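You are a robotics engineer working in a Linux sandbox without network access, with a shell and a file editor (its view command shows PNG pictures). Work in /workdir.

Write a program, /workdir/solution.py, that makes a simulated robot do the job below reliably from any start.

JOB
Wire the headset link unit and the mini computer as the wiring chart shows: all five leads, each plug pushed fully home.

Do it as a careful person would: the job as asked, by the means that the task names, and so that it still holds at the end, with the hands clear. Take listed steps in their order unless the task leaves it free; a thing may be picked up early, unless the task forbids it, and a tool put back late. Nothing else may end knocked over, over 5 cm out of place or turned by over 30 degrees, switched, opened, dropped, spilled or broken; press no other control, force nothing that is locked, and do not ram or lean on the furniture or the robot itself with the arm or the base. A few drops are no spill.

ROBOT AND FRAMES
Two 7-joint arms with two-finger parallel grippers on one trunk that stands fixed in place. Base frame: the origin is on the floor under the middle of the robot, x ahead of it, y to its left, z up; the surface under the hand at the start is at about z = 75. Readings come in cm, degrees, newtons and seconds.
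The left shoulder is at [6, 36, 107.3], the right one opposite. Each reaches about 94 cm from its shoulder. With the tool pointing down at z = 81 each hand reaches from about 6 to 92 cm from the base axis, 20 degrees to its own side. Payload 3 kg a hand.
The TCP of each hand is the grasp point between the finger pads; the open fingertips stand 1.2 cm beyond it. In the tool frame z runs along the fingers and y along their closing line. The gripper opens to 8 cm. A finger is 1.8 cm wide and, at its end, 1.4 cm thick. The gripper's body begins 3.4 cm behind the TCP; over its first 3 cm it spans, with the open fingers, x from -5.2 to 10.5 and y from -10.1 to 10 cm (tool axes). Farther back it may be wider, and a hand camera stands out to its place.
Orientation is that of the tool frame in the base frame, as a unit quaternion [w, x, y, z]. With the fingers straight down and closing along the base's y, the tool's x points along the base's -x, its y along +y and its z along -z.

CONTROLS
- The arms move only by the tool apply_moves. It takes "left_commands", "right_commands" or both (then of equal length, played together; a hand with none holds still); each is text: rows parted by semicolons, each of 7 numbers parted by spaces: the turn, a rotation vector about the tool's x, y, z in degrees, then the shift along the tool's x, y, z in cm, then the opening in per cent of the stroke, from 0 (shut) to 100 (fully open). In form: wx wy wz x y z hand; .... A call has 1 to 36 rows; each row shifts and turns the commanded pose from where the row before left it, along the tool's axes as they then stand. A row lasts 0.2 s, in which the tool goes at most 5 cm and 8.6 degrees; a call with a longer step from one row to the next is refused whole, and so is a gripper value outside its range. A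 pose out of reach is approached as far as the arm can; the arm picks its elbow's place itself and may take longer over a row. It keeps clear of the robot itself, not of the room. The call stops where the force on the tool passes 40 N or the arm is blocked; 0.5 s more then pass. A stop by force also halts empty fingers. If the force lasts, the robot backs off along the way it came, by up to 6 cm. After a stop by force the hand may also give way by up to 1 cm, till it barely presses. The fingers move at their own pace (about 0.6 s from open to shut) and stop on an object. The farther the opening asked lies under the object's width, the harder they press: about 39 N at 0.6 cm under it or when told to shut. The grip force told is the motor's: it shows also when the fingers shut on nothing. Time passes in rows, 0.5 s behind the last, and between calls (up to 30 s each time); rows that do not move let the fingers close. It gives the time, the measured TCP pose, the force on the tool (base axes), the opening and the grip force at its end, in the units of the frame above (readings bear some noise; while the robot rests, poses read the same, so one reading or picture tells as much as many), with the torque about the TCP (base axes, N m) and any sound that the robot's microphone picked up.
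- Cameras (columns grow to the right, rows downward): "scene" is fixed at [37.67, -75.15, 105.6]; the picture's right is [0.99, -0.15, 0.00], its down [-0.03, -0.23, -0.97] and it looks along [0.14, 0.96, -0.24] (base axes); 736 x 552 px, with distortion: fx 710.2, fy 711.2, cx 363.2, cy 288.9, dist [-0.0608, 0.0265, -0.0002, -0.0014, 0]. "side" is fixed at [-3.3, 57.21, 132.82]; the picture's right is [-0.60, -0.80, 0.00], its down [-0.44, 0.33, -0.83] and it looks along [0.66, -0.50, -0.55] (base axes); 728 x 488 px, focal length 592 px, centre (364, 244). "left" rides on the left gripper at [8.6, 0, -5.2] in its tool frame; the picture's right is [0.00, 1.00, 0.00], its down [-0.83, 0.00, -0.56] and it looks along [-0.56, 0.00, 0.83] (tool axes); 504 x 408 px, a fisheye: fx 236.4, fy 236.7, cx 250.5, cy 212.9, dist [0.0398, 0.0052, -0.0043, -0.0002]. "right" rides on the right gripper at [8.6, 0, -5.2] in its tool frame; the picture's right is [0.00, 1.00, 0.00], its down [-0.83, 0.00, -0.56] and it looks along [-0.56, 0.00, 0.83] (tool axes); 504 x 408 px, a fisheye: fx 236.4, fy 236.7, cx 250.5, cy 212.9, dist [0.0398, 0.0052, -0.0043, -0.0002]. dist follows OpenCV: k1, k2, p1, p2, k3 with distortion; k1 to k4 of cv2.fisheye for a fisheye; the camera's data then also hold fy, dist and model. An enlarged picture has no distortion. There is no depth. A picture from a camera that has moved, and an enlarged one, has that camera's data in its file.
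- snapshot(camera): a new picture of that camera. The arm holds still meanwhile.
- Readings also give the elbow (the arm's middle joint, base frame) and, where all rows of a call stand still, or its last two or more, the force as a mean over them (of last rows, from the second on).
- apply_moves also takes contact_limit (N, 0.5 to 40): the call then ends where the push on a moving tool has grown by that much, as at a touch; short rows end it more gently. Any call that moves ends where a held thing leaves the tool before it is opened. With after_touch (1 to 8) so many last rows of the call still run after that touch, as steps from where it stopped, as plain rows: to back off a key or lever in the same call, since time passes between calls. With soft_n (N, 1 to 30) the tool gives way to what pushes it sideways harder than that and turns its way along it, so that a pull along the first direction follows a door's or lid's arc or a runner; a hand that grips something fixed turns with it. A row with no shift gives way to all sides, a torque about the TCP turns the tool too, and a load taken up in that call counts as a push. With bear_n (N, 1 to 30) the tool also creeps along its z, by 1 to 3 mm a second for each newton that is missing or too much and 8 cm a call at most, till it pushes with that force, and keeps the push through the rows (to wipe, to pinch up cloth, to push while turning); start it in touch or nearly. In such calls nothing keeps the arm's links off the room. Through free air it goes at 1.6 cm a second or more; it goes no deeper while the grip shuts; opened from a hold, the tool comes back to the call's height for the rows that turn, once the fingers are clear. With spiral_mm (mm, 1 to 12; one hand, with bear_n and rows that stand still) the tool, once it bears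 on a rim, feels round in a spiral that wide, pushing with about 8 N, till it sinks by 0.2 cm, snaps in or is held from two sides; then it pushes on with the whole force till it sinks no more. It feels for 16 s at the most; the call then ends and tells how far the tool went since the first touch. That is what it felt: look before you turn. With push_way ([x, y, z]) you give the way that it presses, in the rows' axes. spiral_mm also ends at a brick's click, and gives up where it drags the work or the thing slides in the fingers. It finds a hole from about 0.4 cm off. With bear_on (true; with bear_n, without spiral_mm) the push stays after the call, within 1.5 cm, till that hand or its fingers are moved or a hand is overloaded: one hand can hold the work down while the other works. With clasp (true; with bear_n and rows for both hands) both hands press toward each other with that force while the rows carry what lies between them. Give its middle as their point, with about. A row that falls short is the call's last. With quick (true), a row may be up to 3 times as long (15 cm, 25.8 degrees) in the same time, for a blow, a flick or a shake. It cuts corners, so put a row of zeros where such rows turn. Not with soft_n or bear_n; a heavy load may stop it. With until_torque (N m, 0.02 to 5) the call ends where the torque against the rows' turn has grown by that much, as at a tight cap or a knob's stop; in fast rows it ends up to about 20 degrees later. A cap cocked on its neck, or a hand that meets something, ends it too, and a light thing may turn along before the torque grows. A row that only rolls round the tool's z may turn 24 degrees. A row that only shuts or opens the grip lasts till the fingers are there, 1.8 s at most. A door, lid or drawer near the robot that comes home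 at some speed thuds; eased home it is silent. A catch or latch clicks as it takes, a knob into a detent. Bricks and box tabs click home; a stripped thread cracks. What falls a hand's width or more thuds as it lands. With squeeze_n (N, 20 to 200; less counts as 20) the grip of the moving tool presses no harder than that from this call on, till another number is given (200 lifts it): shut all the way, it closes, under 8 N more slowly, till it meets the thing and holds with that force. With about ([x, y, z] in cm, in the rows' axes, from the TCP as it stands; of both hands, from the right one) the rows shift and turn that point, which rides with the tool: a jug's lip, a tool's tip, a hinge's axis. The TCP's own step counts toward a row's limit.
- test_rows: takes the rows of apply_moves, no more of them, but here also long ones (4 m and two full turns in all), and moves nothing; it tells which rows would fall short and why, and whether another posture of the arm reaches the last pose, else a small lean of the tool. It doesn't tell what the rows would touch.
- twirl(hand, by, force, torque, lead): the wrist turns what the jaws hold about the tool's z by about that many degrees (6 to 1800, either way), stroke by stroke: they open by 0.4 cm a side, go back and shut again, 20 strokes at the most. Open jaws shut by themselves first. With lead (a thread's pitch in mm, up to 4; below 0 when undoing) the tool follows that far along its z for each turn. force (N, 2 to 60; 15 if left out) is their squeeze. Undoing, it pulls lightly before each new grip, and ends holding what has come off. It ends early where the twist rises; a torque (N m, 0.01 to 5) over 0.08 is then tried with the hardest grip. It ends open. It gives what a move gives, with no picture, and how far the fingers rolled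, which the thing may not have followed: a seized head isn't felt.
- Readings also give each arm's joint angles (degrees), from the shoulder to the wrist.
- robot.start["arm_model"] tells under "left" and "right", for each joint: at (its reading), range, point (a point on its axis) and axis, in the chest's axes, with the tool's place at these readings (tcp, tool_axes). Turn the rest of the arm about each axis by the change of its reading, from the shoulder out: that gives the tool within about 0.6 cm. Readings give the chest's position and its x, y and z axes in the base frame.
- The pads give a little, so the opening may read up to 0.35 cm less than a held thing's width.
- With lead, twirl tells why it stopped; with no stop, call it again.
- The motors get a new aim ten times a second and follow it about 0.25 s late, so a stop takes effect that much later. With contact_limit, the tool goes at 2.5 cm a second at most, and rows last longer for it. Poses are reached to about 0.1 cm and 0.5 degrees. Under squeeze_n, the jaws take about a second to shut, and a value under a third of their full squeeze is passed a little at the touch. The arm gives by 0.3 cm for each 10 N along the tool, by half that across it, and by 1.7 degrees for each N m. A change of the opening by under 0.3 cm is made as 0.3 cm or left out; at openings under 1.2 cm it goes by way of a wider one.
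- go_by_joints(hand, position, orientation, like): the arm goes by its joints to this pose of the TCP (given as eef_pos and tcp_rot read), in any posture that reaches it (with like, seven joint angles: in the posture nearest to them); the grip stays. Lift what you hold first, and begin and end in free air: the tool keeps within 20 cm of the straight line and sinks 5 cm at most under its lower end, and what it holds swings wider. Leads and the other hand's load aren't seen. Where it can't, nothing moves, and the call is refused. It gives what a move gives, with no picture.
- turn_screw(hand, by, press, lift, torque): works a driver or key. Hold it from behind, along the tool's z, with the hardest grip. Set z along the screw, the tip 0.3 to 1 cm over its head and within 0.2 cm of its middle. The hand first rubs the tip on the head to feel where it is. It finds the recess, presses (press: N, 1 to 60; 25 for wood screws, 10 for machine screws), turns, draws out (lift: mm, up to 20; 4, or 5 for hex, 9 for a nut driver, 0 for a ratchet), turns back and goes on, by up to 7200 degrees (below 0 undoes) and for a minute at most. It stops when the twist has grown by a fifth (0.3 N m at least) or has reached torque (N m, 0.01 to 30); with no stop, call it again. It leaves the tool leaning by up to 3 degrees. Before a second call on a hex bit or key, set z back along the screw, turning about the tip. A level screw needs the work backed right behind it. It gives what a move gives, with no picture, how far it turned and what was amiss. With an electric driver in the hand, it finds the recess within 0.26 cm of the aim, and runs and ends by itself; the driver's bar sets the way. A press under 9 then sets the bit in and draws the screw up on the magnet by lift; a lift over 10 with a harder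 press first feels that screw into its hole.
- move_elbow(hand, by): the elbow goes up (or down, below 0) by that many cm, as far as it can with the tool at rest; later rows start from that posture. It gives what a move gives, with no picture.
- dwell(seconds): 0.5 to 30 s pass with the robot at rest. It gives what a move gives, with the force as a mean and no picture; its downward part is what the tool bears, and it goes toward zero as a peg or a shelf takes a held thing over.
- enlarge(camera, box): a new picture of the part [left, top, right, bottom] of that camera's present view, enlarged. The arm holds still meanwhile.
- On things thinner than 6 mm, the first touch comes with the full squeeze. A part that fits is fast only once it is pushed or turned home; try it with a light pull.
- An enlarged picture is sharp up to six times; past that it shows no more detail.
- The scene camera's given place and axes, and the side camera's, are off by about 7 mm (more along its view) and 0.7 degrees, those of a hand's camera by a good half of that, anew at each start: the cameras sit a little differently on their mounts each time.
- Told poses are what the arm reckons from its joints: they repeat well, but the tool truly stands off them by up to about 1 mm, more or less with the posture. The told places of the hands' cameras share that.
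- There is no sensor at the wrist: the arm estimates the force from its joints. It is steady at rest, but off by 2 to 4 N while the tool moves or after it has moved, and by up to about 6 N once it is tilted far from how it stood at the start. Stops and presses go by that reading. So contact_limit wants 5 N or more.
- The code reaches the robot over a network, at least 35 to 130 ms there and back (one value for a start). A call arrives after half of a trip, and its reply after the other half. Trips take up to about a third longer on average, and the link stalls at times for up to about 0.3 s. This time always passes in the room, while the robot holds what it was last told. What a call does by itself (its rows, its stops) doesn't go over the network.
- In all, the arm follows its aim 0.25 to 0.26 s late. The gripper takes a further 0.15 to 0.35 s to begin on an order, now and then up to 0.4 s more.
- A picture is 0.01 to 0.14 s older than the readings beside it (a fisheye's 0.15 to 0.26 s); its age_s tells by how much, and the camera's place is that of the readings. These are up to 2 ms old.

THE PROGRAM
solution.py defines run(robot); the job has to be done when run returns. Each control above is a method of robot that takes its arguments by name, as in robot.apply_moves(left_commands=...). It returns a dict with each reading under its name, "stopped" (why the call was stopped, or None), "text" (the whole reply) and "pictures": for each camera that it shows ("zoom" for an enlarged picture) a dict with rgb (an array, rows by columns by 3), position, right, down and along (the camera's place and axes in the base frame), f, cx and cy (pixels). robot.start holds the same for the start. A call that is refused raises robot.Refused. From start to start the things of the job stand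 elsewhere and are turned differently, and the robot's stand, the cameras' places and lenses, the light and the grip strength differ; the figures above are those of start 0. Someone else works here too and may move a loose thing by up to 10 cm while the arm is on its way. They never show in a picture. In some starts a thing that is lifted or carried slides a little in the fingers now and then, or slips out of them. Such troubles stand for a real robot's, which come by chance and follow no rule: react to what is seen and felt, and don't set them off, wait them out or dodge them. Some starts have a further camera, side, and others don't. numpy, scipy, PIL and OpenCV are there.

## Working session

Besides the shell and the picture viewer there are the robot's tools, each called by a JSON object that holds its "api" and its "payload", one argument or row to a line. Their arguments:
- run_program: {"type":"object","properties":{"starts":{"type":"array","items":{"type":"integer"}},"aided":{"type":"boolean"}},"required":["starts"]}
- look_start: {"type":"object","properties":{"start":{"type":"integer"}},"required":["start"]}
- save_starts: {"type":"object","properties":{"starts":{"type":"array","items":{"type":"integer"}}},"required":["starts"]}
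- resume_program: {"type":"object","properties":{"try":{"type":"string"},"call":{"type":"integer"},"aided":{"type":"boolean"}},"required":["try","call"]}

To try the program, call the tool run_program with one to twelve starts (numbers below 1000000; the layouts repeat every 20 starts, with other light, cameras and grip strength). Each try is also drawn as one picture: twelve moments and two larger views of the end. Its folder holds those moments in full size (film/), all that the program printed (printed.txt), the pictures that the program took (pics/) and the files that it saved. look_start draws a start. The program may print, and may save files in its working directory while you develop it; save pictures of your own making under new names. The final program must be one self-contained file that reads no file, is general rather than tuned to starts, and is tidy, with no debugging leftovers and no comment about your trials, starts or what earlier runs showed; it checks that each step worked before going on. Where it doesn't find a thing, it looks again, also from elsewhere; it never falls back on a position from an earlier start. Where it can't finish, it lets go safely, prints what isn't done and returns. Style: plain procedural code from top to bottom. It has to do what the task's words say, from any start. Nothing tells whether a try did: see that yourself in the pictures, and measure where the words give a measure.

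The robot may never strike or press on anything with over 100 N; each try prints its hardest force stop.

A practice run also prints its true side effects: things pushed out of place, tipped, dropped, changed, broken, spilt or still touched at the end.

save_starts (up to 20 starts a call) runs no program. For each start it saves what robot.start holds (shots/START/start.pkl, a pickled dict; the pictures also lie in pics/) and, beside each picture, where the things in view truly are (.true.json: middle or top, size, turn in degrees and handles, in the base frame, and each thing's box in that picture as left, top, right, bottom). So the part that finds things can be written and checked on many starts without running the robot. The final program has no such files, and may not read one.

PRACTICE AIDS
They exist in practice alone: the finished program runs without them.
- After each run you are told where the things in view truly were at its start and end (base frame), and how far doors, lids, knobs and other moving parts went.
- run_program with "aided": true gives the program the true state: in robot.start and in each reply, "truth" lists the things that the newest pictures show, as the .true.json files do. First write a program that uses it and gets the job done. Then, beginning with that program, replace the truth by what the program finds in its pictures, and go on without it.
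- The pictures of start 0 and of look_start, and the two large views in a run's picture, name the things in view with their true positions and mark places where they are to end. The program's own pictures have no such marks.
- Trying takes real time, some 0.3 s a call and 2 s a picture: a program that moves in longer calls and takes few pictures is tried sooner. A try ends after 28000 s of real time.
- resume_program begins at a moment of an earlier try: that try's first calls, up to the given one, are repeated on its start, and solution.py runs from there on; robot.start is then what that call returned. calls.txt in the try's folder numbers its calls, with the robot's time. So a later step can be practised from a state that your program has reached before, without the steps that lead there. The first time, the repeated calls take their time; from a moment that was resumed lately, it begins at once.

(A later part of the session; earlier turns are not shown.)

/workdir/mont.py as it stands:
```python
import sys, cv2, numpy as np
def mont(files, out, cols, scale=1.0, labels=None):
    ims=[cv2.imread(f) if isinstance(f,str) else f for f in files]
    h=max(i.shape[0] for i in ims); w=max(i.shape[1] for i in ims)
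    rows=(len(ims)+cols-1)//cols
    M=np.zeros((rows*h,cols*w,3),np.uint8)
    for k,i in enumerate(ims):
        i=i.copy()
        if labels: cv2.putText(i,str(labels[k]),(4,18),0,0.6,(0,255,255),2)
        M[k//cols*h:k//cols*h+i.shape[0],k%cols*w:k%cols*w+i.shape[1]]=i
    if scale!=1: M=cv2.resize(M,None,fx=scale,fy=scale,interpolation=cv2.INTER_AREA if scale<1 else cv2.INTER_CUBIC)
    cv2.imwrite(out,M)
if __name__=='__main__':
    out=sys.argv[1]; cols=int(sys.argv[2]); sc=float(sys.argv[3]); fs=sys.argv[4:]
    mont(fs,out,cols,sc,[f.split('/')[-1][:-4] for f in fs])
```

View /workdir/v/a.png

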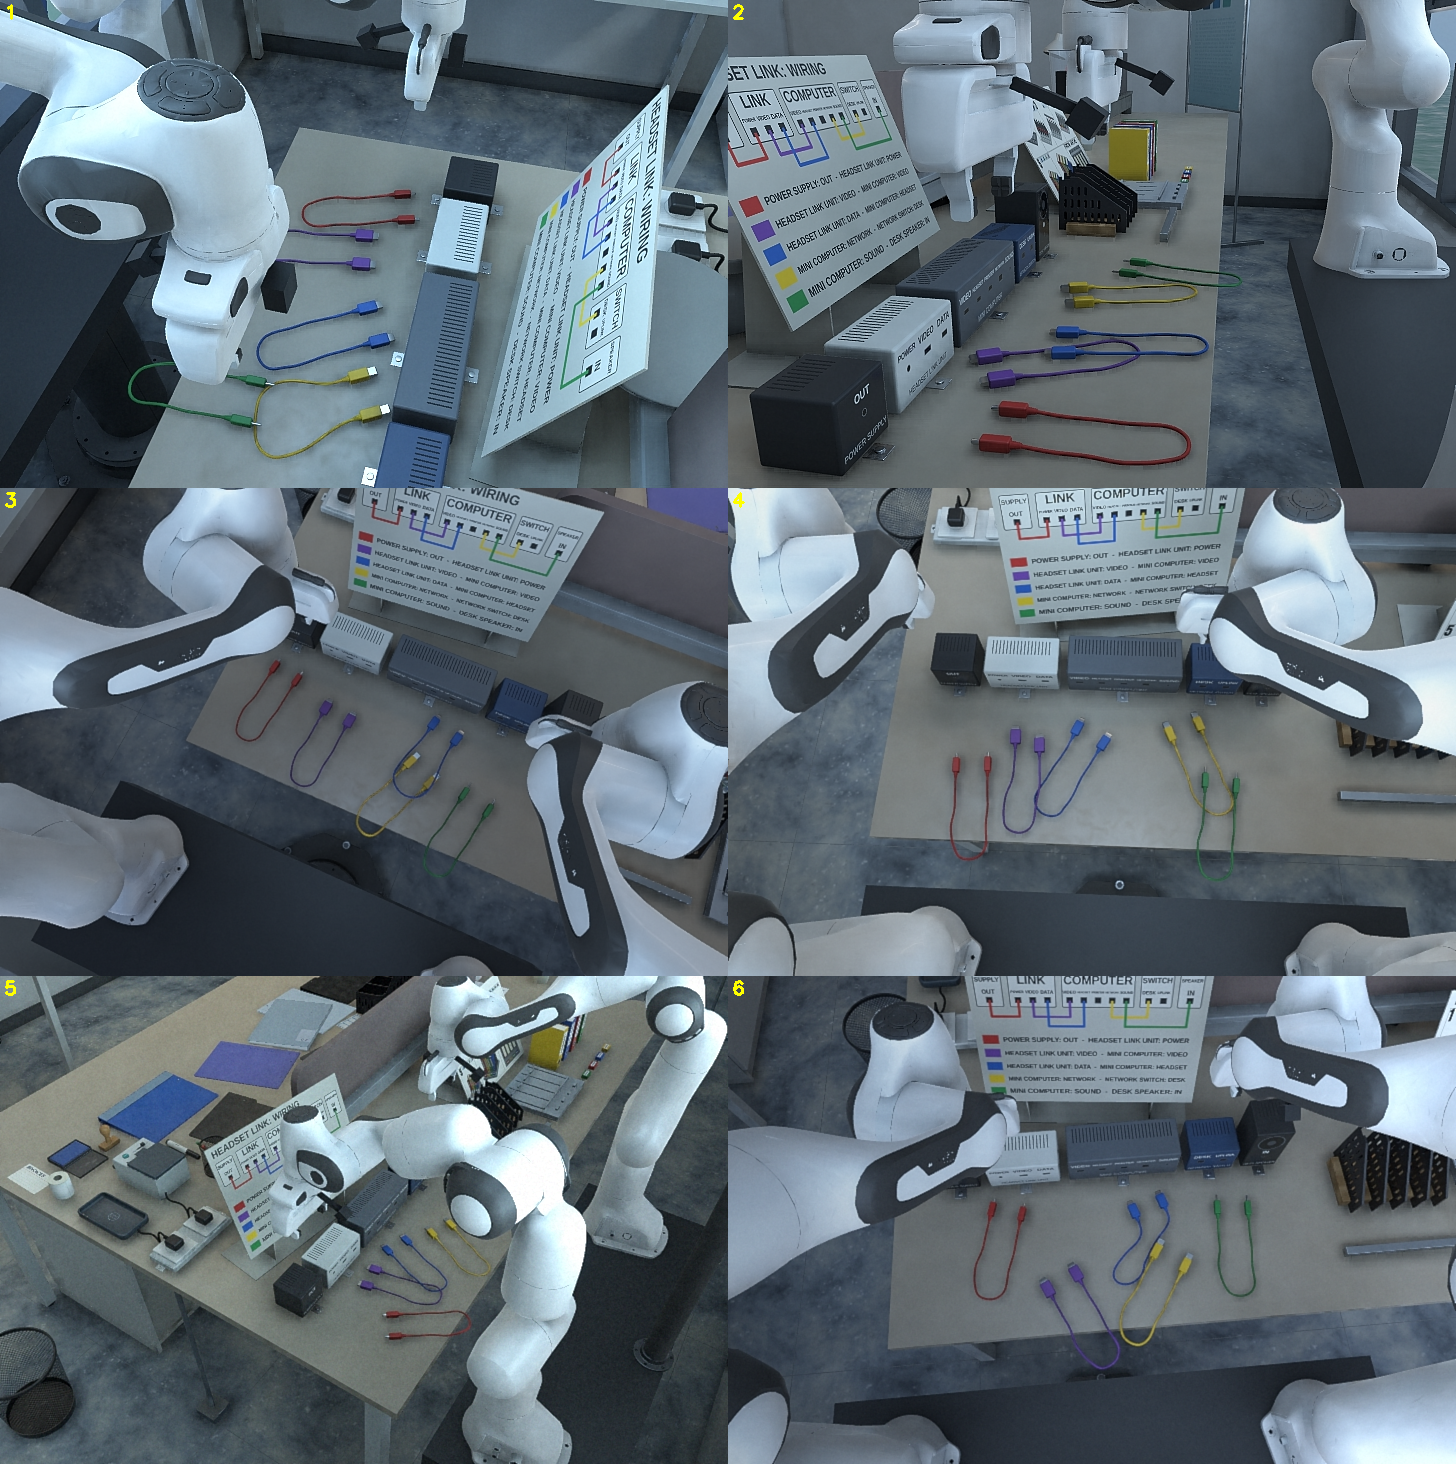

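View /workdir/v/b.png

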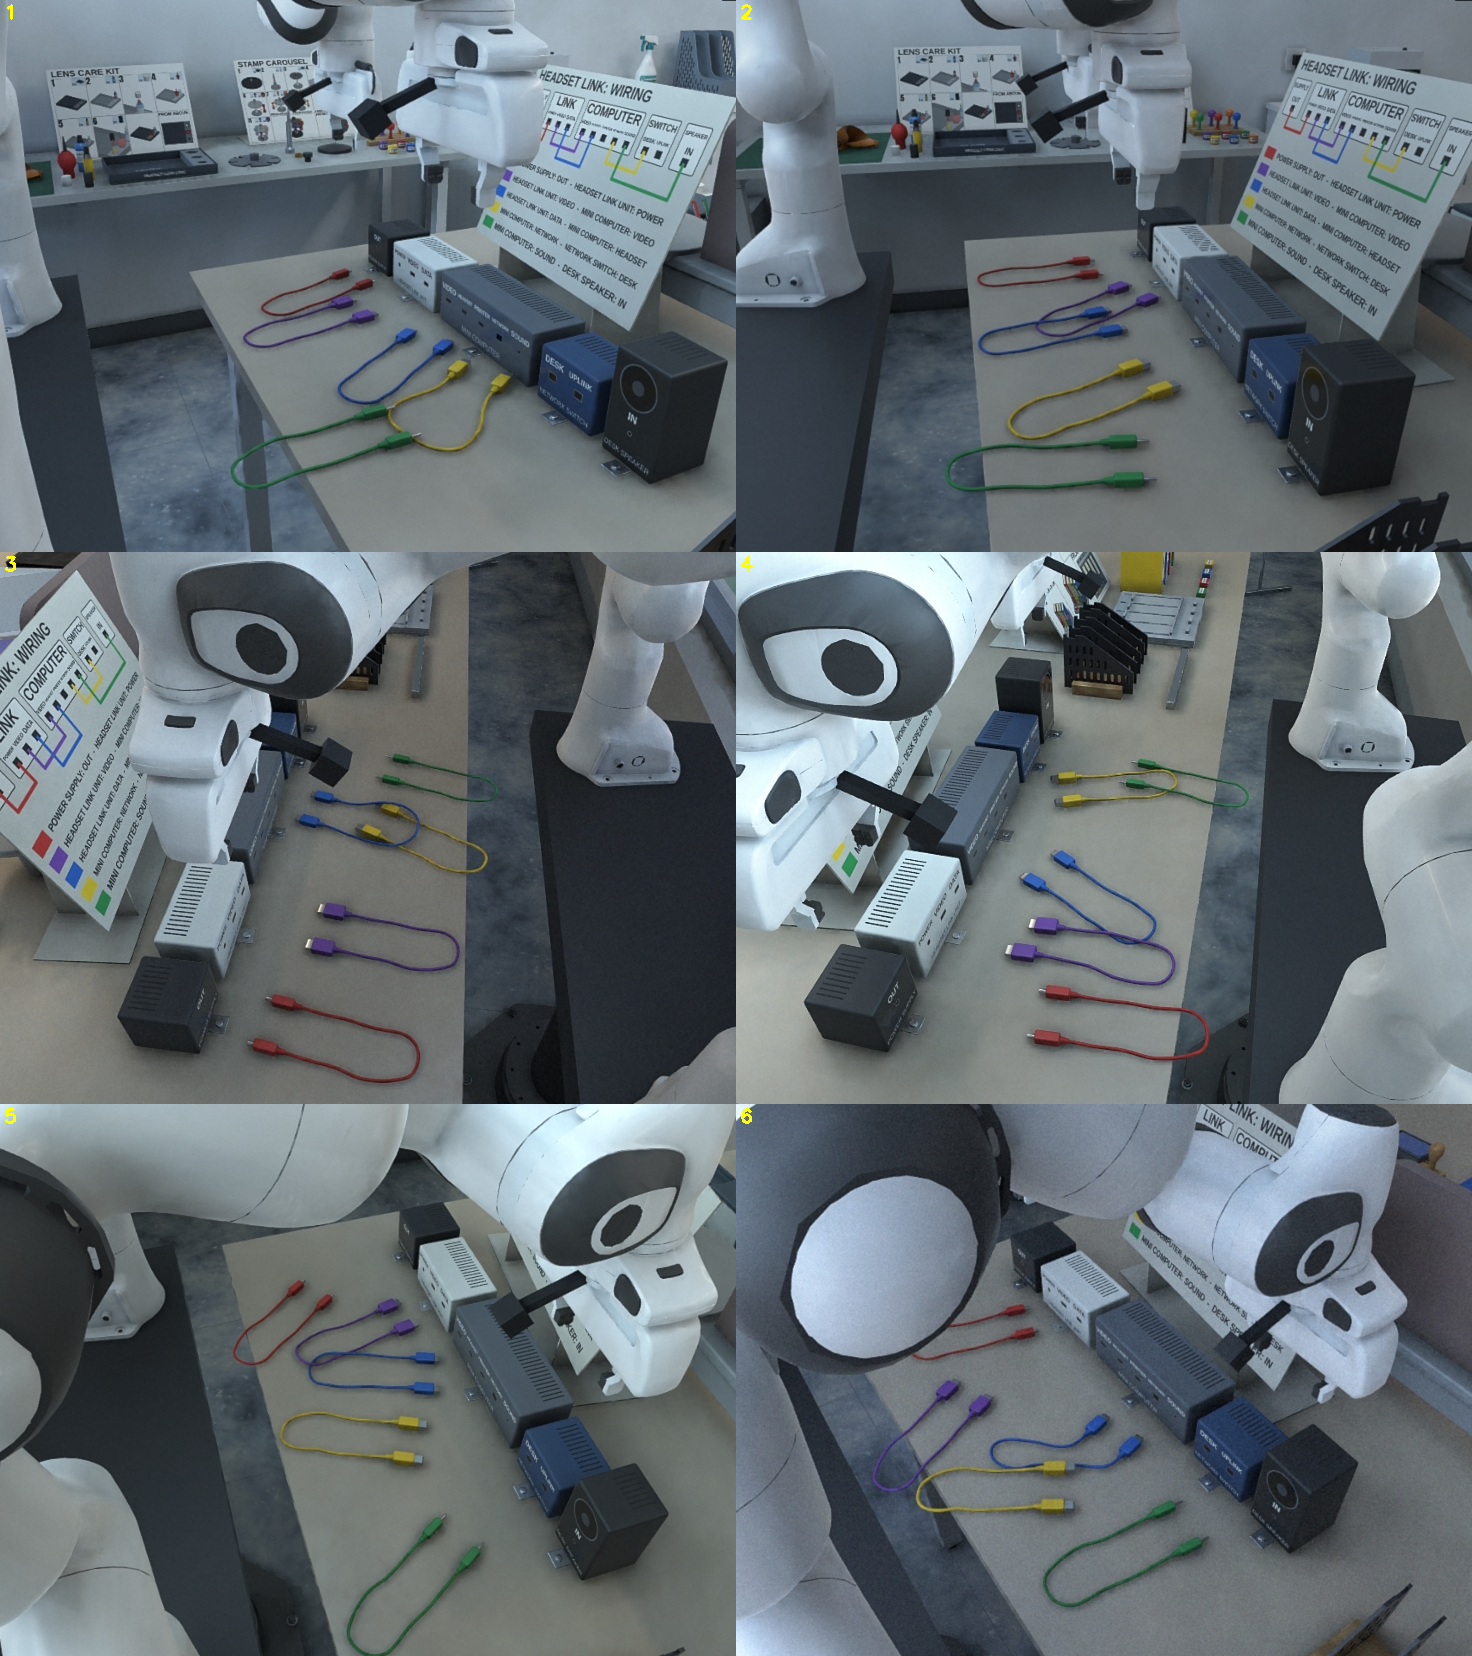

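```bash
cd /workdir; python3 -c "
import json,glob,pickle
for i in range(20):
    T={}
    for f in glob.glob(f'shots/{i}/pics/*.true.json'):
        for t in json.load(open(f))['things']:
            T[(t['name'],tuple(t['centre']))]=t
    d=pickle.load(open(f'shots/{i}/start.pkl','rb'))
    print(i,d['left_eef_pos'],d['right_eef_pos'],d['chest position'],d['chest axes'][0], list(d['pictures']))
    s=''
    for k,t in sorted(T.items()):
        if 'lead' in k[0]: continue
        s+=' %s%s y%d t%d;'%(k[0][:3],list(k[1]),t['yaw'],t['tilt'])
    print('   ',s)
"
```

```text
0 [55.61, 35.13, 104.99] [52.12, -11.23, 105.08] [-0.0, 0.01, 107.29] [1.0, 0.0004, 0.0] ['scene', 'right', 'left', 'side']
     blu[57.6, 6.9, 75.5] y-109 t90; blu[59.6, 12.8, 75.5] y-109 t90; gre[49.6, -18.0, 75.6] y-123 t90; gre[52.7, -12.7, 75.6] y-121 t90; pur[53.6, 24.7, 75.6] y-67 t90; pur[55.7, 18.9, 75.6] y-69 t88; red[48.9, 32.5, 75.6] y-100 t90; red[49.9, 38.6, 75.6] y-100 t90; wir[86.6, 13.8, 92.8] y-90 t0; yel[48.7, -5.7, 75.7] y-98 t89; yel[49.4, 0.2, 75.7] y-94 t90;
1 [61.43, 27.39, 99.21] [51.69, -22.85, 104.65] [-0.01, -0.01, 107.3] [1.0, 0.0, 0.0] ['scene', 'right', 'left', 'side']
     blu[58.7, 0.2, 75.5] y-60 t90; blu[61.8, -5.1, 75.5] y-60 t90; gre[46.3, -16.0, 75.6] y-89 t90; gre[46.5, -22.2, 75.6] y-89 t90; pur[54.7, 14.6, 75.6] y-81 t90; pur[55.6, 8.5, 75.6] y-81 t90; red[59.1, 25.8, 75.6] y-73 t90; red[60.9, 19.9, 75.6] y-73 t90; wir[86.6, -2.1, 92.8] y-95 t0; yel[60.4, -11.6, 75.7] y-60 t90; yel[63.5, -16.9, 75.7] y-60 t90;
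2 [50.24, 32.01, 99.41] [48.11, -6.21, 100.47] [-0.0, -0.01, 107.3] [1.0, 0.0004, 0.0] ['scene', 'right', 'left', 'side']
     blu[48.1, 13.5, 75.6] y-78 t90; blu[49.1, 7.5, 75.5] y-81 t90; gre[44.1, -23.8, 75.6] y-98 t90; gre[45.0, -17.6, 75.6] y-98 t90; pur[53.4, 21.5, 75.6] y-62 t90; pur[56.8, 16.3, 75.6] y-60 t90; red[49.7, 33.9, 75.6] y-88 t90; red[49.9, 27.7, 75.6] y-88 t90; wir[81.4, 7.3, 92.8] y-87 t0; yel[49.4, -3.1, 75.7] y-70 t90; yel[51.5, -8.9, 75.7] y-70 t90;
3 [54.66, 21.42, 107.42] [50.04, -32.17, 104.11] [-0.0, 0.0, 107.3] [1.0, 0.0004, 0.0] ['scene', 'right', 'left', 'side']
     blu[54.3, -16.2, 75.5] y-103 t90; blu[55.7, -10.1, 75.5] y-103 t90; gre[42.4, -28.0, 75.6] y-102 t90; gre[43.7, -22.0, 75.6] y-102 t90; pur[48.7, 7.7, 75.6] y-96 t90; pur[49.3, 13.9, 75.6] y-96 t90; red[52.9, 22.8, 75.6] y-98 t90; red[53.8, 29.0, 75.6] y-98 t90; sor[56.0, -52.6, 81.1] y0 t3; yel[42.9, -14.2, 75.7] y-114 t90; yel[45.4, -8.6, 75.7] y-114 t90;
4 [53.32, 41.19, 105.82] [54.7, -13.8, 101.73] [0.01, -0.0, 107.29] [1.0, 0.0004, 0.0] ['scene', 'right', 'left', 'side']
     blu[45.0, 6.4, 75.5] y-120 t90; blu[48.0, 11.7, 75.5] y-114 t90; gre[37.5, -19.5, 75.6] y-96 t90; gre[38.4, -13.6, 75.7] y-94 t88; pur[44.1, 19.1, 75.6] y-86 t89; pur[45.7, 23.9, 75.6] y-87 t90; red[39.4, 35.1, 75.6] y-86 t90; red[39.8, 28.9, 75.6] y-86 t90; wir[76.1, 4.9, 92.8] y-82 t0; yel[47.5, -6.8, 75.7] y-68 t90; yel[49.8, -12.6, 75.7] y-68 t90;
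5 [58.14, 28.41, 101.48] [53.97, -23.69, 107.98] [-0.0, 0.0, 107.29] [1.0, 0.0, 0.0] ['scene', 'right', 'left', 'side']
     blu[48.5, 0.6, 75.5] y-112 t90; blu[50.9, 6.4, 75.5] y-111 t90; gre[41.5, -21.9, 75.6] y-60 t90; gre[44.6, -27.3, 75.6] y-60 t90; pur[49.0, 19.2, 75.6] y-77 t90; pur[50.0, 13.7, 75.6] y-79 t90; red[35.3, 28.4, 75.6] y-53 t90; red[39.1, 23.5, 75.6] y-53 t90; wir[77.0, 10.9, 92.8] y-98 t0; yel[41.5, -10.8, 75.7] y-116 t90; yel[44.2, -5.2, 75.7] y-116 t90;
6 [53.58, 20.86, 98.8] [59.57, -30.43, 99.21] [0.01, -0.01, 107.3] [1.0, 0.0004, 0.0] ['scene', 'right', 'left', 'side']
     blu[48.3, -8.7, 75.5] y-74 t90; blu[50.0, -14.6, 75.5] y-74 t90; gre[47.2, -31.8, 75.6] y-96 t90; gre[47.8, -25.6, 75.6] y-96 t90; pur[33.6, 9.6, 75.6] y-65 t90; pur[36.2, 4.0, 75.6] y-65 t90; red[49.5, 14.1, 75.6] y-105 t90; red[51.1, 20.1, 75.6] y-105 t90; sor[51.0, -52.6, 81.1] y0 t3; yel[36.1, -17.3, 75.7] y-124 t90; yel[39.5, -12.1, 75.7] y-124 t90;
7 [62.75, 19.32, 106.8] [64.08, -26.29, 98.53] [-0.03, -0.0, 107.3] [1.0, 0.0004, 0.0] ['scene', 'right', 'left', 'side']
     blu[58.1, 4.8, 75.5] y-80 t90; blu[59.2, -1.3, 75.5] y-80 t90; gre[57.0, -28.0, 75.6] y-86 t90; gre[57.5, -25.8, 75.6] y-97 t90; pur[49.9, -2.1, 75.6] y-98 t90; pur[50.7, 4.1, 75.6] y-98 t90; red[52.7, 27.8, 75.6] y-72 t90; red[54.6, 21.9, 75.6] y-72 t90; sor[61.0, -52.6, 81.1] y0 t3; yel[58.7, -10.6, 75.7] y-64 t90; yel[61.5, -16.1, 75.7] y-65 t90;
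8 [53.04, 30.54, 106.8] [51.74, -20.62, 104.56] [0.01, 0.01, 107.3] [1.0, 0.0, 0.0] ['scene', 'right', 'left', 'side']
     blu[66.9, 7.6, 75.5] y-85 t90; blu[67.2, 1.4, 75.5] y-87 t90; gre[58.8, -19.6, 75.6] y-61 t90; gre[61.8, -25.1, 75.6] y-61 t90; pur[62.6, 17.6, 75.6] y-57 t90; pur[64.9, 13.5, 75.6] y-55 t90; red[62.7, 27.6, 75.6] y-116 t90; red[65.4, 33.2, 75.6] y-116 t90; sor[66.0, -47.7, 81.1] y0 t3; yel[60.4, -15.3, 75.7] y-94 t90; yel[60.9, -9.1, 75.7] y-94 t90;
9 [54.94, 15.65, 100.31] [50.77, -30.15, 109.45] [0.0, 0.01, 107.29] [1.0, 0.0004, 0.0] ['scene', 'right', 'left', 'side']
     blu[50.1, -0.4, 75.5] y-68 t90; blu[52.5, -6.1, 75.5] y-68 t90; gre[50.3, -31.1, 75.6] y-107 t90; gre[51.8, -25.3, 75.6] y-105 t90; pur[51.3, 13.6, 75.6] y-71 t90; pur[53.3, 7.8, 75.6] y-71 t90; red[44.9, 20.0, 75.6] y-101 t90; red[46.1, 26.1, 75.6] y-101 t90; wir[83.1, -0.9, 92.8] y-84 t0; yel[48.1, -14.1, 75.7] y-76 t90; yel[48.5, -20.0, 75.8] y-75 t88;
10 [45.25, 32.85, 106.85] [66.92, -12.93, 102.53] [0.01, -0.0, 107.3] [1.0, 0.0, 0.0] ['scene', 'right', 'left', 'side']
     blu[47.0, 4.9, 75.5] y-114 t90; blu[49.8, 10.9, 75.6] y-112 t89; gre[41.1, -11.5, 75.6] y-82 t90; gre[41.9, -17.6, 75.6] y-82 t90; pur[54.7, 23.8, 75.6] y-76 t90; pur[56.1, 17.7, 75.6] y-74 t90; red[48.9, 33.6, 75.6] y-107 t90; red[50.7, 39.6, 75.6] y-107 t90; wir[83.9, 7.6, 92.8] y-80 t0; yel[54.4, -6.8, 75.7] y-113 t90; yel[56.9, -1.1, 75.7] y-113 t90;
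11 [63.53, 25.09, 100.45] [62.91, -27.69, 103.32] [0.0, 0.01, 107.28] [1.0, 0.0004, 0.0] ['scene', 'right', 'left', 'side']
     blu[58.7, -1.1, 75.5] y-87 t90; blu[59.0, -7.3, 75.5] y-87 t90; gre[54.2, -24.7, 75.6] y-72 t90; gre[56.1, -30.6, 75.6] y-72 t90; pur[50.1, 11.3, 75.6] y-78 t90; pur[51.3, 5.3, 75.6] y-78 t90; red[55.3, 26.5, 75.6] y-84 t90; red[55.9, 20.3, 75.6] y-84 t90; wir[86.4, 4.3, 92.8] y-93 t0; yel[55.0, -13.2, 75.7] y-74 t90; yel[56.7, -19.1, 75.7] y-74 t90;
12 [52.97, 42.76, 102.27] [48.28, -4.87, 100.86] [0.0, 0.02, 107.32] [1.0, 0.0004, 0.0] ['scene', 'right', 'left', 'side']
     blu[59.7, 12.0, 75.5] y-102 t90; blu[61.0, 18.0, 75.5] y-102 t90; gre[51.3, -19.6, 75.6] y-95 t90; gre[51.8, -13.4, 75.6] y-95 t90; pur[44.7, 25.0, 75.6] y-56 t90; pur[48.1, 19.9, 75.6] y-56 t90; red[52.4, 36.0, 75.6] y-91 t90; red[52.5, 42.2, 75.6] y-91 t90; sor[61.0, -37.6, 81.1] y0 t3; yel[50.5, 4.6, 75.7] y-59 t90; yel[53.6, -0.7, 75.7] y-59 t90;
13 [47.25, 32.63, 105.43] [48.15, -5.89, 99.53] [0.01, 0.0, 107.3] [1.0, 0.0004, 0.0] ['scene', 'right', 'left', 'side']
     blu[60.8, 9.2, 75.5] y-102 t90; blu[64.0, 15.1, 75.5] y-103 t90; gre[53.1, -10.4, 75.6] y-79 t90; gre[54.3, -16.5, 75.6] y-79 t90; pur[55.3, 19.7, 75.6] y-85 t90; pur[55.7, 13.6, 75.6] y-88 t90; red[49.2, 31.5, 75.6] y-120 t90; red[52.4, 36.9, 75.6] y-120 t90; sor[66.0, -37.6, 81.1] y0 t3; yel[60.2, -2.9, 75.7] y-113 t90; yel[62.7, 2.8, 75.7] y-113 t90;
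14 [50.19, 14.66, 105.66] [60.16, -32.03, 106.04] [0.01, -0.0, 107.3] [1.0, 0.0004, 0.0] ['scene', 'right', 'left', 'side']
     blu[54.1, -8.2, 75.5] y-100 t90; blu[55.2, -2.1, 75.5] y-100 t90; gre[43.8, -26.5, 75.6] y-56 t90; gre[47.3, -31.7, 75.6] y-56 t90; pur[43.1, 10.8, 75.6] y-58 t90; pur[46.4, 5.6, 75.6] y-58 t90; red[49.6, 22.8, 75.6] y-106 t90; red[51.3, 28.8, 75.6] y-106 t90; sor[56.0, -52.6, 81.1] y0 t3; yel[44.3, -15.1, 75.7] y-104 t90; yel[45.7, -9.0, 75.7] y-104 t90;
15 [57.42, 28.55, 109.13] [58.91, -29.39, 100.15] [0.0, 0.01, 107.31] [1.0, 0.0004, 0.0] ['scene', 'right', 'left', 'side']
     blu[49.0, -0.8, 75.5] y-73 t90; blu[50.8, -6.7, 75.5] y-74 t90; gre[35.8, -26.8, 75.6] y-119 t90; gre[39.3, -21.5, 75.6] y-118 t90; pur[44.0, 9.3, 75.6] y-94 t90; pur[45.1, 15.4, 75.6] y-99 t88; red[45.2, 28.3, 75.6] y-56 t90; red[48.7, 23.3, 75.6] y-55 t90; sor[51.0, -47.6, 81.1] y0 t3; yel[38.4, -5.8, 75.7] y-63 t88; yel[41.6, -11.0, 75.7] y-65 t90;
16 [63.1, 25.28, 100.96] [47.48, -25.19, 109.56] [-0.0, 0.02, 107.29] [1.0, 0.0, 0.0] ['scene', 'right', 'left', 'side']
     blu[57.0, -2.1, 75.5] y-110 t90; blu[59.1, 3.8, 75.5] y-110 t90; gre[49.2, -28.3, 75.6] y-55 t90; gre[52.8, -33.4, 75.6] y-55 t90; pur[51.2, 5.6, 75.6] y-123 t90; pur[54.6, 10.8, 75.6] y-122 t90; red[46.3, 17.5, 75.6] y-125 t90; red[49.9, 22.6, 75.6] y-125 t90; wir[87.9, 0.1, 92.8] y-83 t0; yel[59.4, -20.7, 75.7] y-125 t90; yel[63.0, -15.7, 75.7] y-125 t90;
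17 [59.16, 31.16, 106.29] [50.84, -19.56, 103.0] [-0.01, -0.01, 107.31] [1.0, 0.0, 0.0] ['scene', 'right', 'left', 'side']
     blu[48.9, 1.0, 75.5] y-91 t90; blu[48.9, 7.2, 75.5] y-91 t90; gre[54.2, -29.2, 75.6] y-108 t90; gre[56.1, -23.3, 75.6] y-108 t90; pur[41.5, 13.8, 75.6] y-112 t90; pur[43.8, 19.6, 75.6] y-112 t90; red[52.0, 24.8, 75.6] y-103 t90; red[53.4, 30.8, 75.6] y-103 t90; sor[56.0, -47.7, 81.1] y0 t3; yel[50.0, -15.2, 75.7] y-106 t90; yel[51.6, -9.3, 75.7] y-106 t90;
18 [55.85, 29.4, 108.93] [60.79, -23.75, 108.32] [-0.01, 0.02, 107.29] [1.0, 0.0004, 0.0] ['scene', 'right', 'left', 'side']
     blu[44.9, 4.6, 75.5] y-79 t90; blu[46.1, -1.5, 75.5] y-79 t90; gre[35.8, -24.3, 75.6] y-111 t90; gre[38.0, -18.5, 75.6] y-111 t90; pur[36.1, 19.5, 75.6] y-67 t90; pur[38.6, 13.8, 75.6] y-67 t90; red[46.0, 27.6, 75.6] y-111 t90; red[48.1, 33.4, 75.6] y-111 t90; wir[78.5, 3.2, 92.8] y-89 t0; yel[44.2, -7.7, 75.7] y-61 t90; yel[47.3, -13.1, 75.7] y-61 t90;
19 [60.14, 17.84, 108.39] [51.36, -30.46, 98.94] [0.0, -0.02, 107.31] [1.0, 0.0004, 0.0] ['scene', 'right', 'left', 'side']
     blu[58.8, 0.3, 75.5] y-57 t90; blu[62.1, -4.9, 75.5] y-57 t90; gre[55.1, -28.1, 75.6] y-62 t90; gre[58.0, -33.6, 75.6] y-62 t90; pur[52.0, 7.6, 75.6] y-114 t90; pur[54.6, 13.3, 75.6] y-115 t90; red[48.1, 26.4, 75.6] y-52 t90; red[52.6, 21.7, 75.7] y-60 t88; sor[61.0, -52.6, 81.1] y0 t3; yel[45.9, -9.3, 75.7] y-80 t90; yel[47.0, -15.4, 75.7] y-80 t90;
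```

```bash
cd /workdir; python3 -c "
from mont import *
mont([f'shots/{i}/pics/000_scene.png' for i in range(7,19)],'v/b.png',3,0.75,list(range(7,19)))
"
```

```text
(no output)
```

View /workdir/v/b.png

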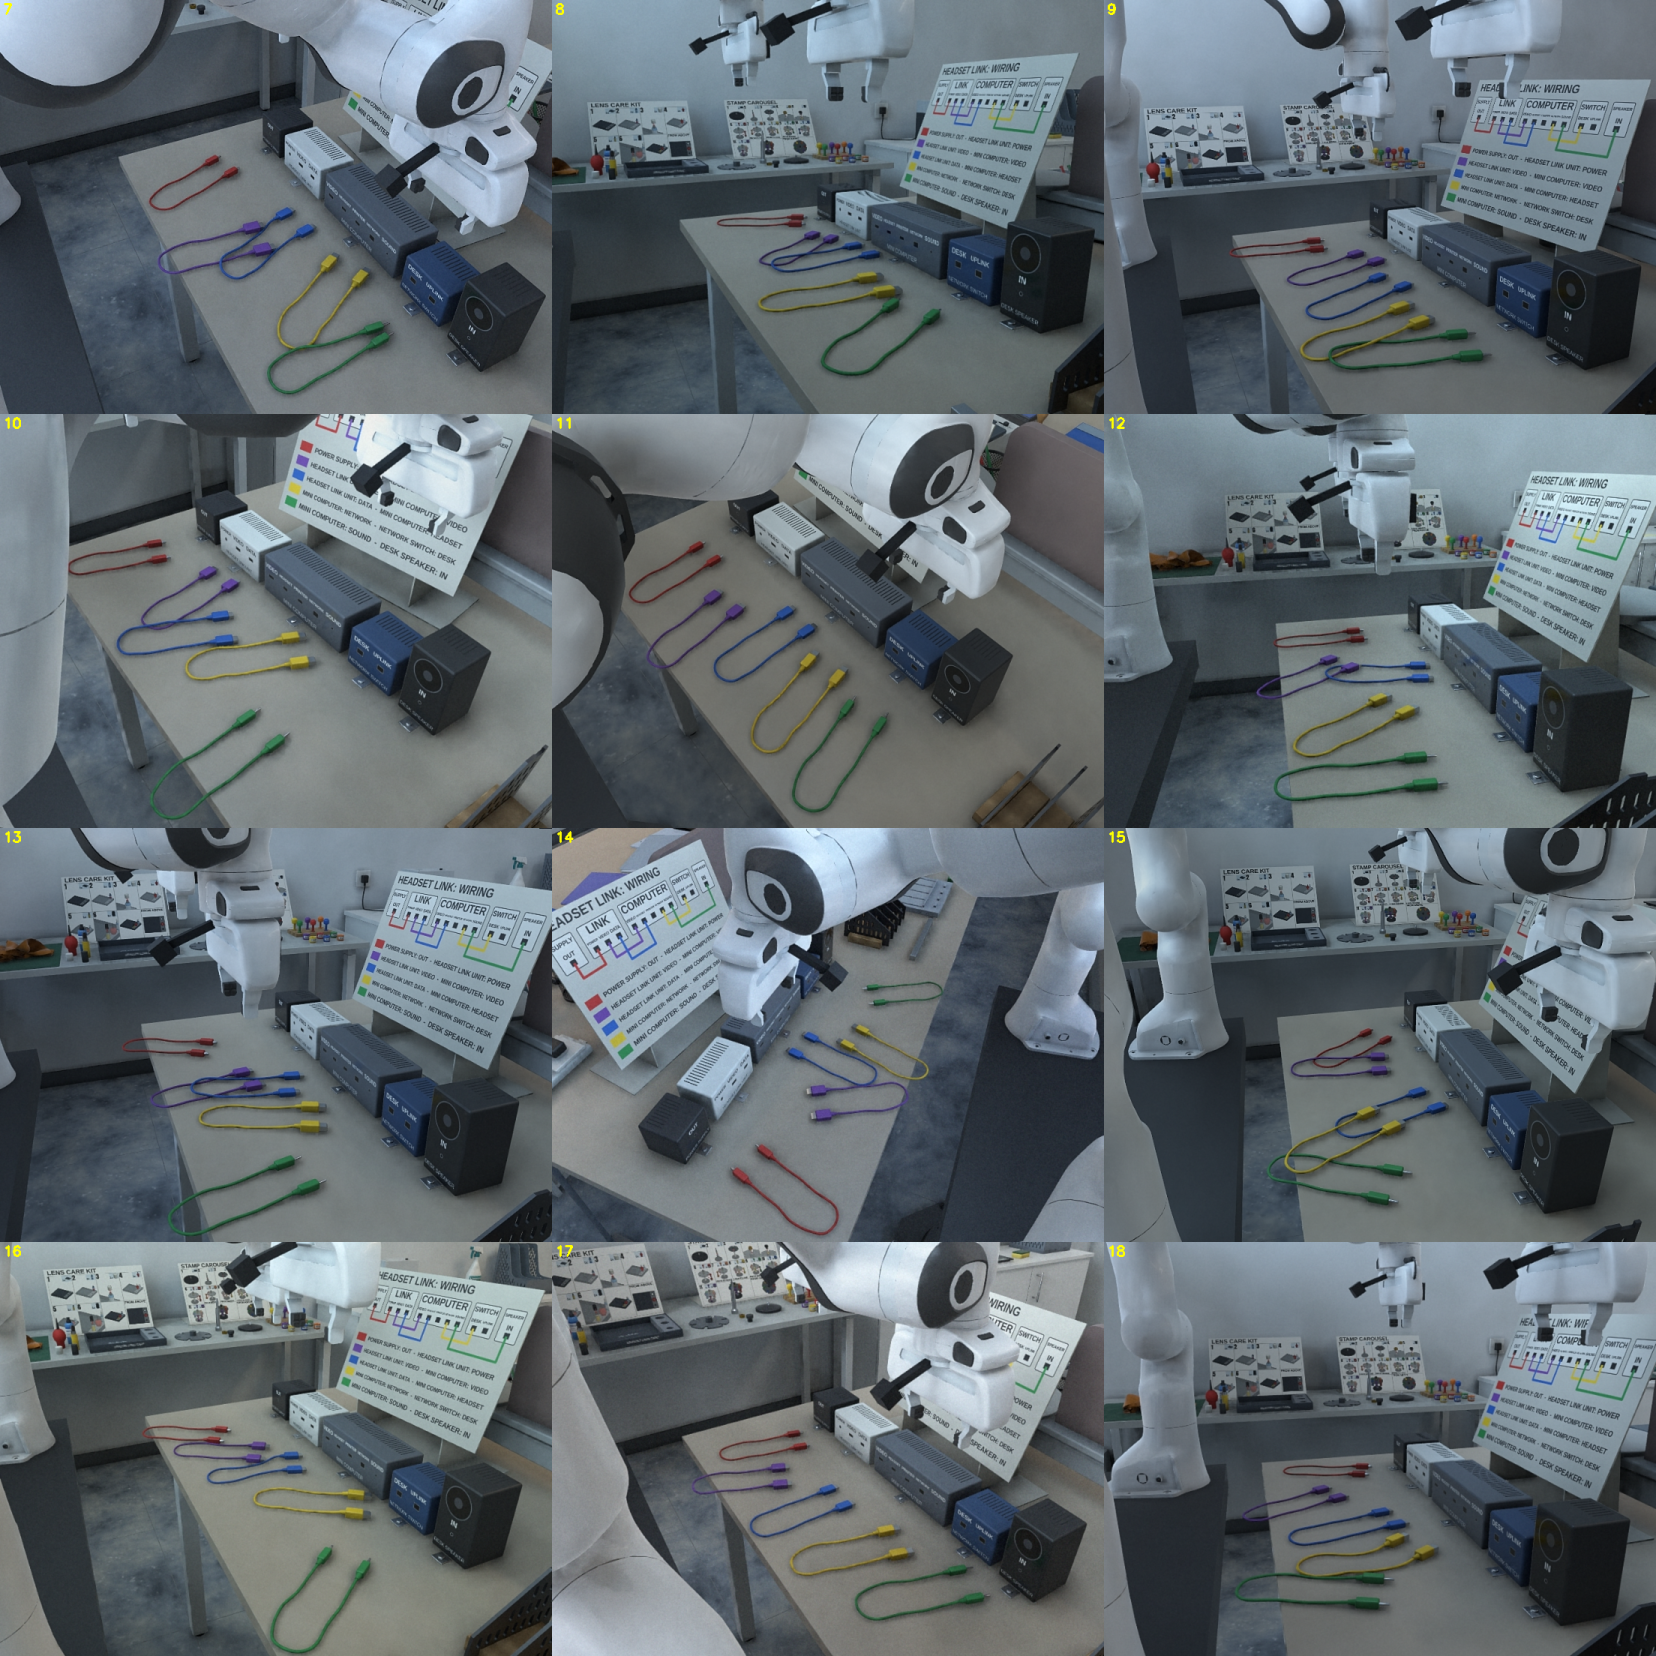

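```bash
cd /workdir; cat > lib.py <<'E'
import json, pickle, cv2, numpy as np
from scipy.spatial.transform import Rotation as Rot
def loadpic(path):
    p=json.load(open(path[:-4]+'.json'))
    for k in ('position','right','down','along','dist'):
        if k in p: p[k]=np.array(p[k],float)
    p['rgb']=cv2.imread(path)[:,:,::-1].copy()
    return p
def camR(p): return np.array([p['right'],p['down'],p['along']],float)
def project(p,P):
    P=np.asarray(P,float); q=(P.reshape(-1,3)-p['position'])@camR(p).T
    m=p.get('model'); fy=p.get('fy',p['f'])
    if m=='fisheye':
        r=np.hypot(q[:,0],q[:,1])+1e-12; th=np.arctan2(r,q[:,2]); k=p['dist']
        d=th*(1+k[0]*th**2+k[1]*th**4+k[2]*th**6+k[3]*th**8)
        x,y=q[:,0]/r*d,q[:,1]/r*d
    else:
        x,y=q[:,0]/q[:,2],q[:,1]/q[:,2]
        if m=='radial':
            k1,k2,p1,p2,k3=p['dist']; r2=x*x+y*y; g=1+k1*r2+k2*r2**2+k3*r2**3
            x,y=x*g+2*p1*x*y+p2*(r2+2*x*x),y*g+p1*(r2+2*y*y)+2*p2*x*y
    return np.stack([p['cx']+p['f']*x,p['cy']+fy*y],-1).reshape(P.shape[:-1]+(2,))
def rays(p,uv):
    uv=np.asarray(uv,float); s=uv.shape[:-1]; uv=uv.reshape(-1,2)
    x=(uv[:,0]-p['cx'])/p['f']; y=(uv[:,1]-p['cy'])/p.get('fy',p['f']); m=p.get('model')
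    if m=='fisheye':
        d=np.hypot(x,y)+1e-12; th=d.copy(); k=p['dist']
        for _ in range(20): th=d/(1+k[0]*th**2+k[1]*th**4+k[2]*th**6+k[3]*th**8)
        q=np.stack([x/d*np.sin(th),y/d*np.sin(th),np.cos(th)],-1)
    else:
        if m=='radial':
            K=np.eye(3); xy=cv2.undistortPoints(np.stack([x,y],-1)[:,None],K,p['dist'])[:,0]; x,y=xy.T
        q=np.stack([x,y,np.ones_like(x)],-1); q/=np.linalg.norm(q,axis=1)[:,None]
    return (q@camR(p)).reshape(s+(3,))
def onplane(p,uv,n,d):
    r=rays(p,uv); n=np.asarray(n,float); t=(d-p['position']@n)/(r@n)
    return p['position']+r*t[...,None]
def ortho(p,o,u,v,w,h,s,interp=cv2.INTER_CUBIC):
    a,b=np.meshgrid(np.arange(int(w*s))/s,np.arange(int(h*s))/s)
    P=np.asarray(o,float)+a[...,None]*np.asarray(u,float)+b[...,None]*np.asarray(v,float)
    uv=project(p,P).astype(np.float32)
    return cv2.remap(p['rgb'],uv[...,0],uv[...,1],interp)
def save(f,rgb): cv2.imwrite(f,np.ascontiguousarray(rgb[...,::-1]) if rgb.ndim==3 else rgb)
E
python3 -c "
from lib import *
from mont import mont
ims=[]
for i in (0,3,6,8):
  for c in ('left','right'):
    p=loadpic(f'shots/{i}/pics/000_{c}.png')
    ims.append(ortho(p,[95,55,75],[0,-1,0],[-1,0,0],105,70,7)[:,:,::-1])
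mont(ims,'v/a.png',2)
"
```

```text
(no output)
```

View /workdir/v/a.png

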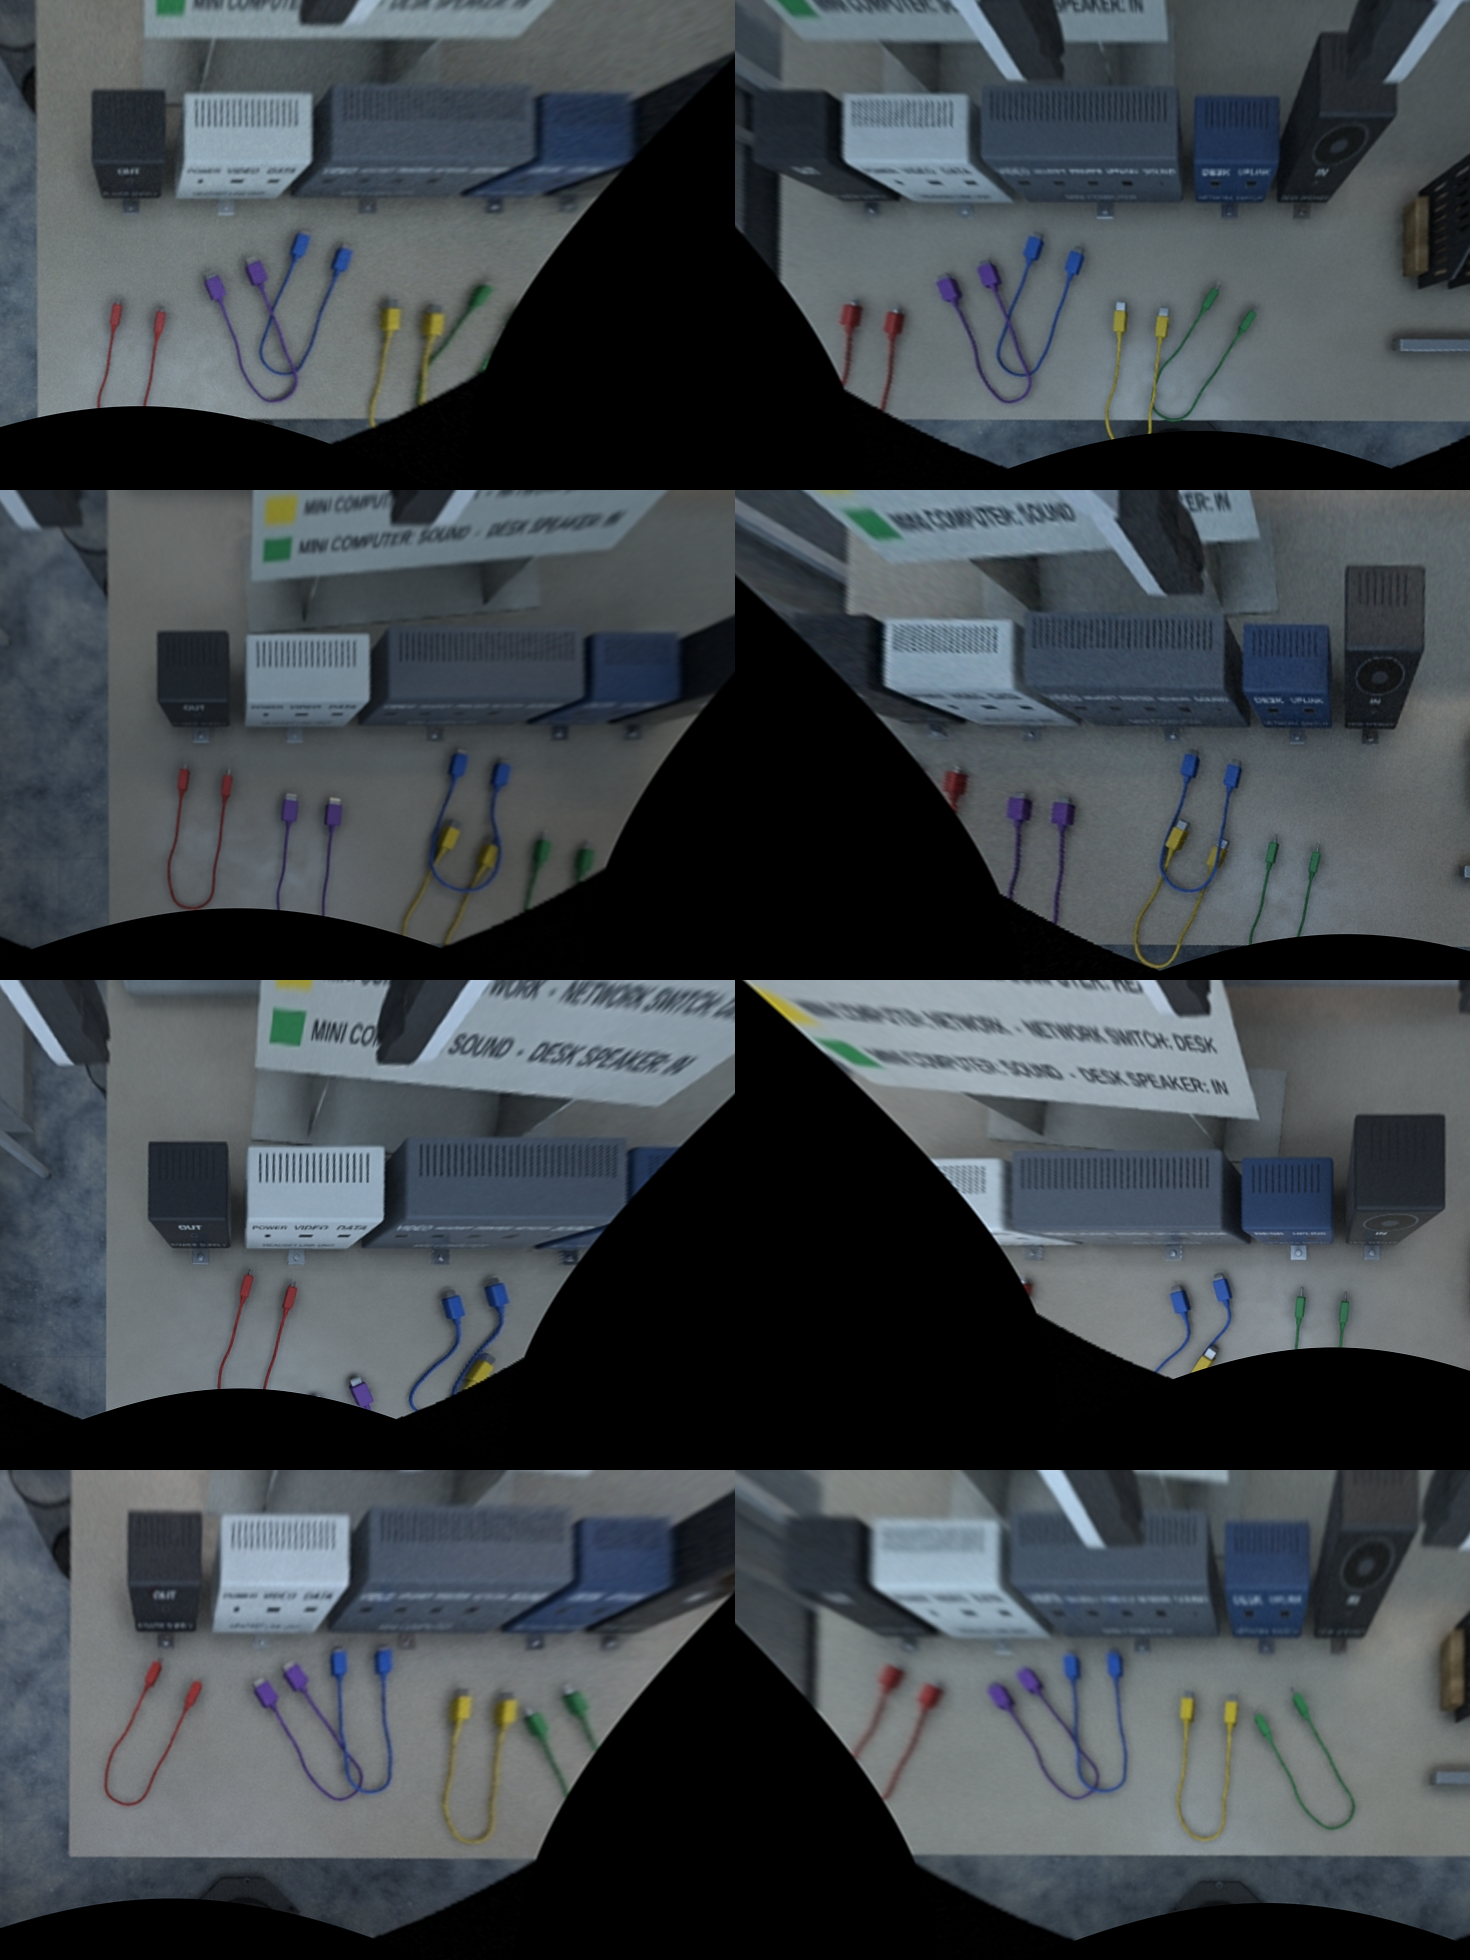

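```bash
cd /workdir; cat > base.py <<'E'
import numpy as np, cv2, pickle, time
from scipy.spatial.transform import Rotation as Rot
def pose(rep, hand):
    w,x,y,z=rep[hand+'_tcp_rot']
    return np.array(rep[hand+'_eef_pos'],float), Rot.from_quat([x,y,z,w]).as_matrix()
DOWN=np.diag([-1.,1.,-1.])
def tool(tilt=0,yaw=0):
    return Rot.from_euler('z',yaw,degrees=True).as_matrix()@Rot.from_euler('y',-tilt,degrees=True).as_matrix()@DOWN
def rows(p0,R0,p1,R1,op,step=4.0,turn=8.0,nmin=1):
    rv=Rot.from_matrix(R0.T@R1).as_rotvec()
    n=int(max(nmin,np.ceil(np.linalg.norm(p1-p0)/step),np.ceil(np.degrees(np.linalg.norm(rv))/turn)))
    out=[];R=R0
    for i in range(n):
        out.append(list(np.degrees(rv/n))+list(R.T@(p1-p0)/n)+[op])
        R=R@Rot.from_rotvec(rv/n).as_matrix()
    return out
def txt(rs): return '; '.join(' '.join('%.4f'%v for v in r) for r in rs)
E
cat > body.py <<'E'
def run(robot):
    last=robot.start
    def go(hand,p,R,op=100,**kw):
        nonlocal last
        p0,R0=pose(last,hand)
        last=robot.apply_moves(**{hand+'_commands':txt(rows(p0,R0,np.array(p,float),R,op))},**kw)
        p1,R1=pose(last,hand)
        print(hand,'->',p,'err',(p1-p).round(2),np.degrees(Rot.from_matrix(R1@R.T).as_rotvec()).round(2),last['stopped'],last[hand+'_wrist_force'],last['time_s'],list(last.get('pictures',{})))
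    go('left',[55,35,95],tool(0))
    print(last['text'])
    print(last.keys())
    for hand,ys in (('left',[36,23,11]),('right',[-14,-6,3])):
        for y in ys:
            go(hand,[58,y,86],tool(25))
            r=robot.snapshot(camera=hand)
            r=robot.enlarge(camera=hand,box=[130,60,370,260])
            print(r['text']); print({k:v for k,v in r['pictures']['zoom'].items() if k!='rgb'}, r['pictures']['zoom']['rgb'].shape)
        go(hand,[55,35 if hand=='left' else -20,105],tool(0))
    r=robot.enlarge(camera='scene',box=[290,0,520,170])
E
cat base.py body.py > solution.py
```

```text
(no output)
```

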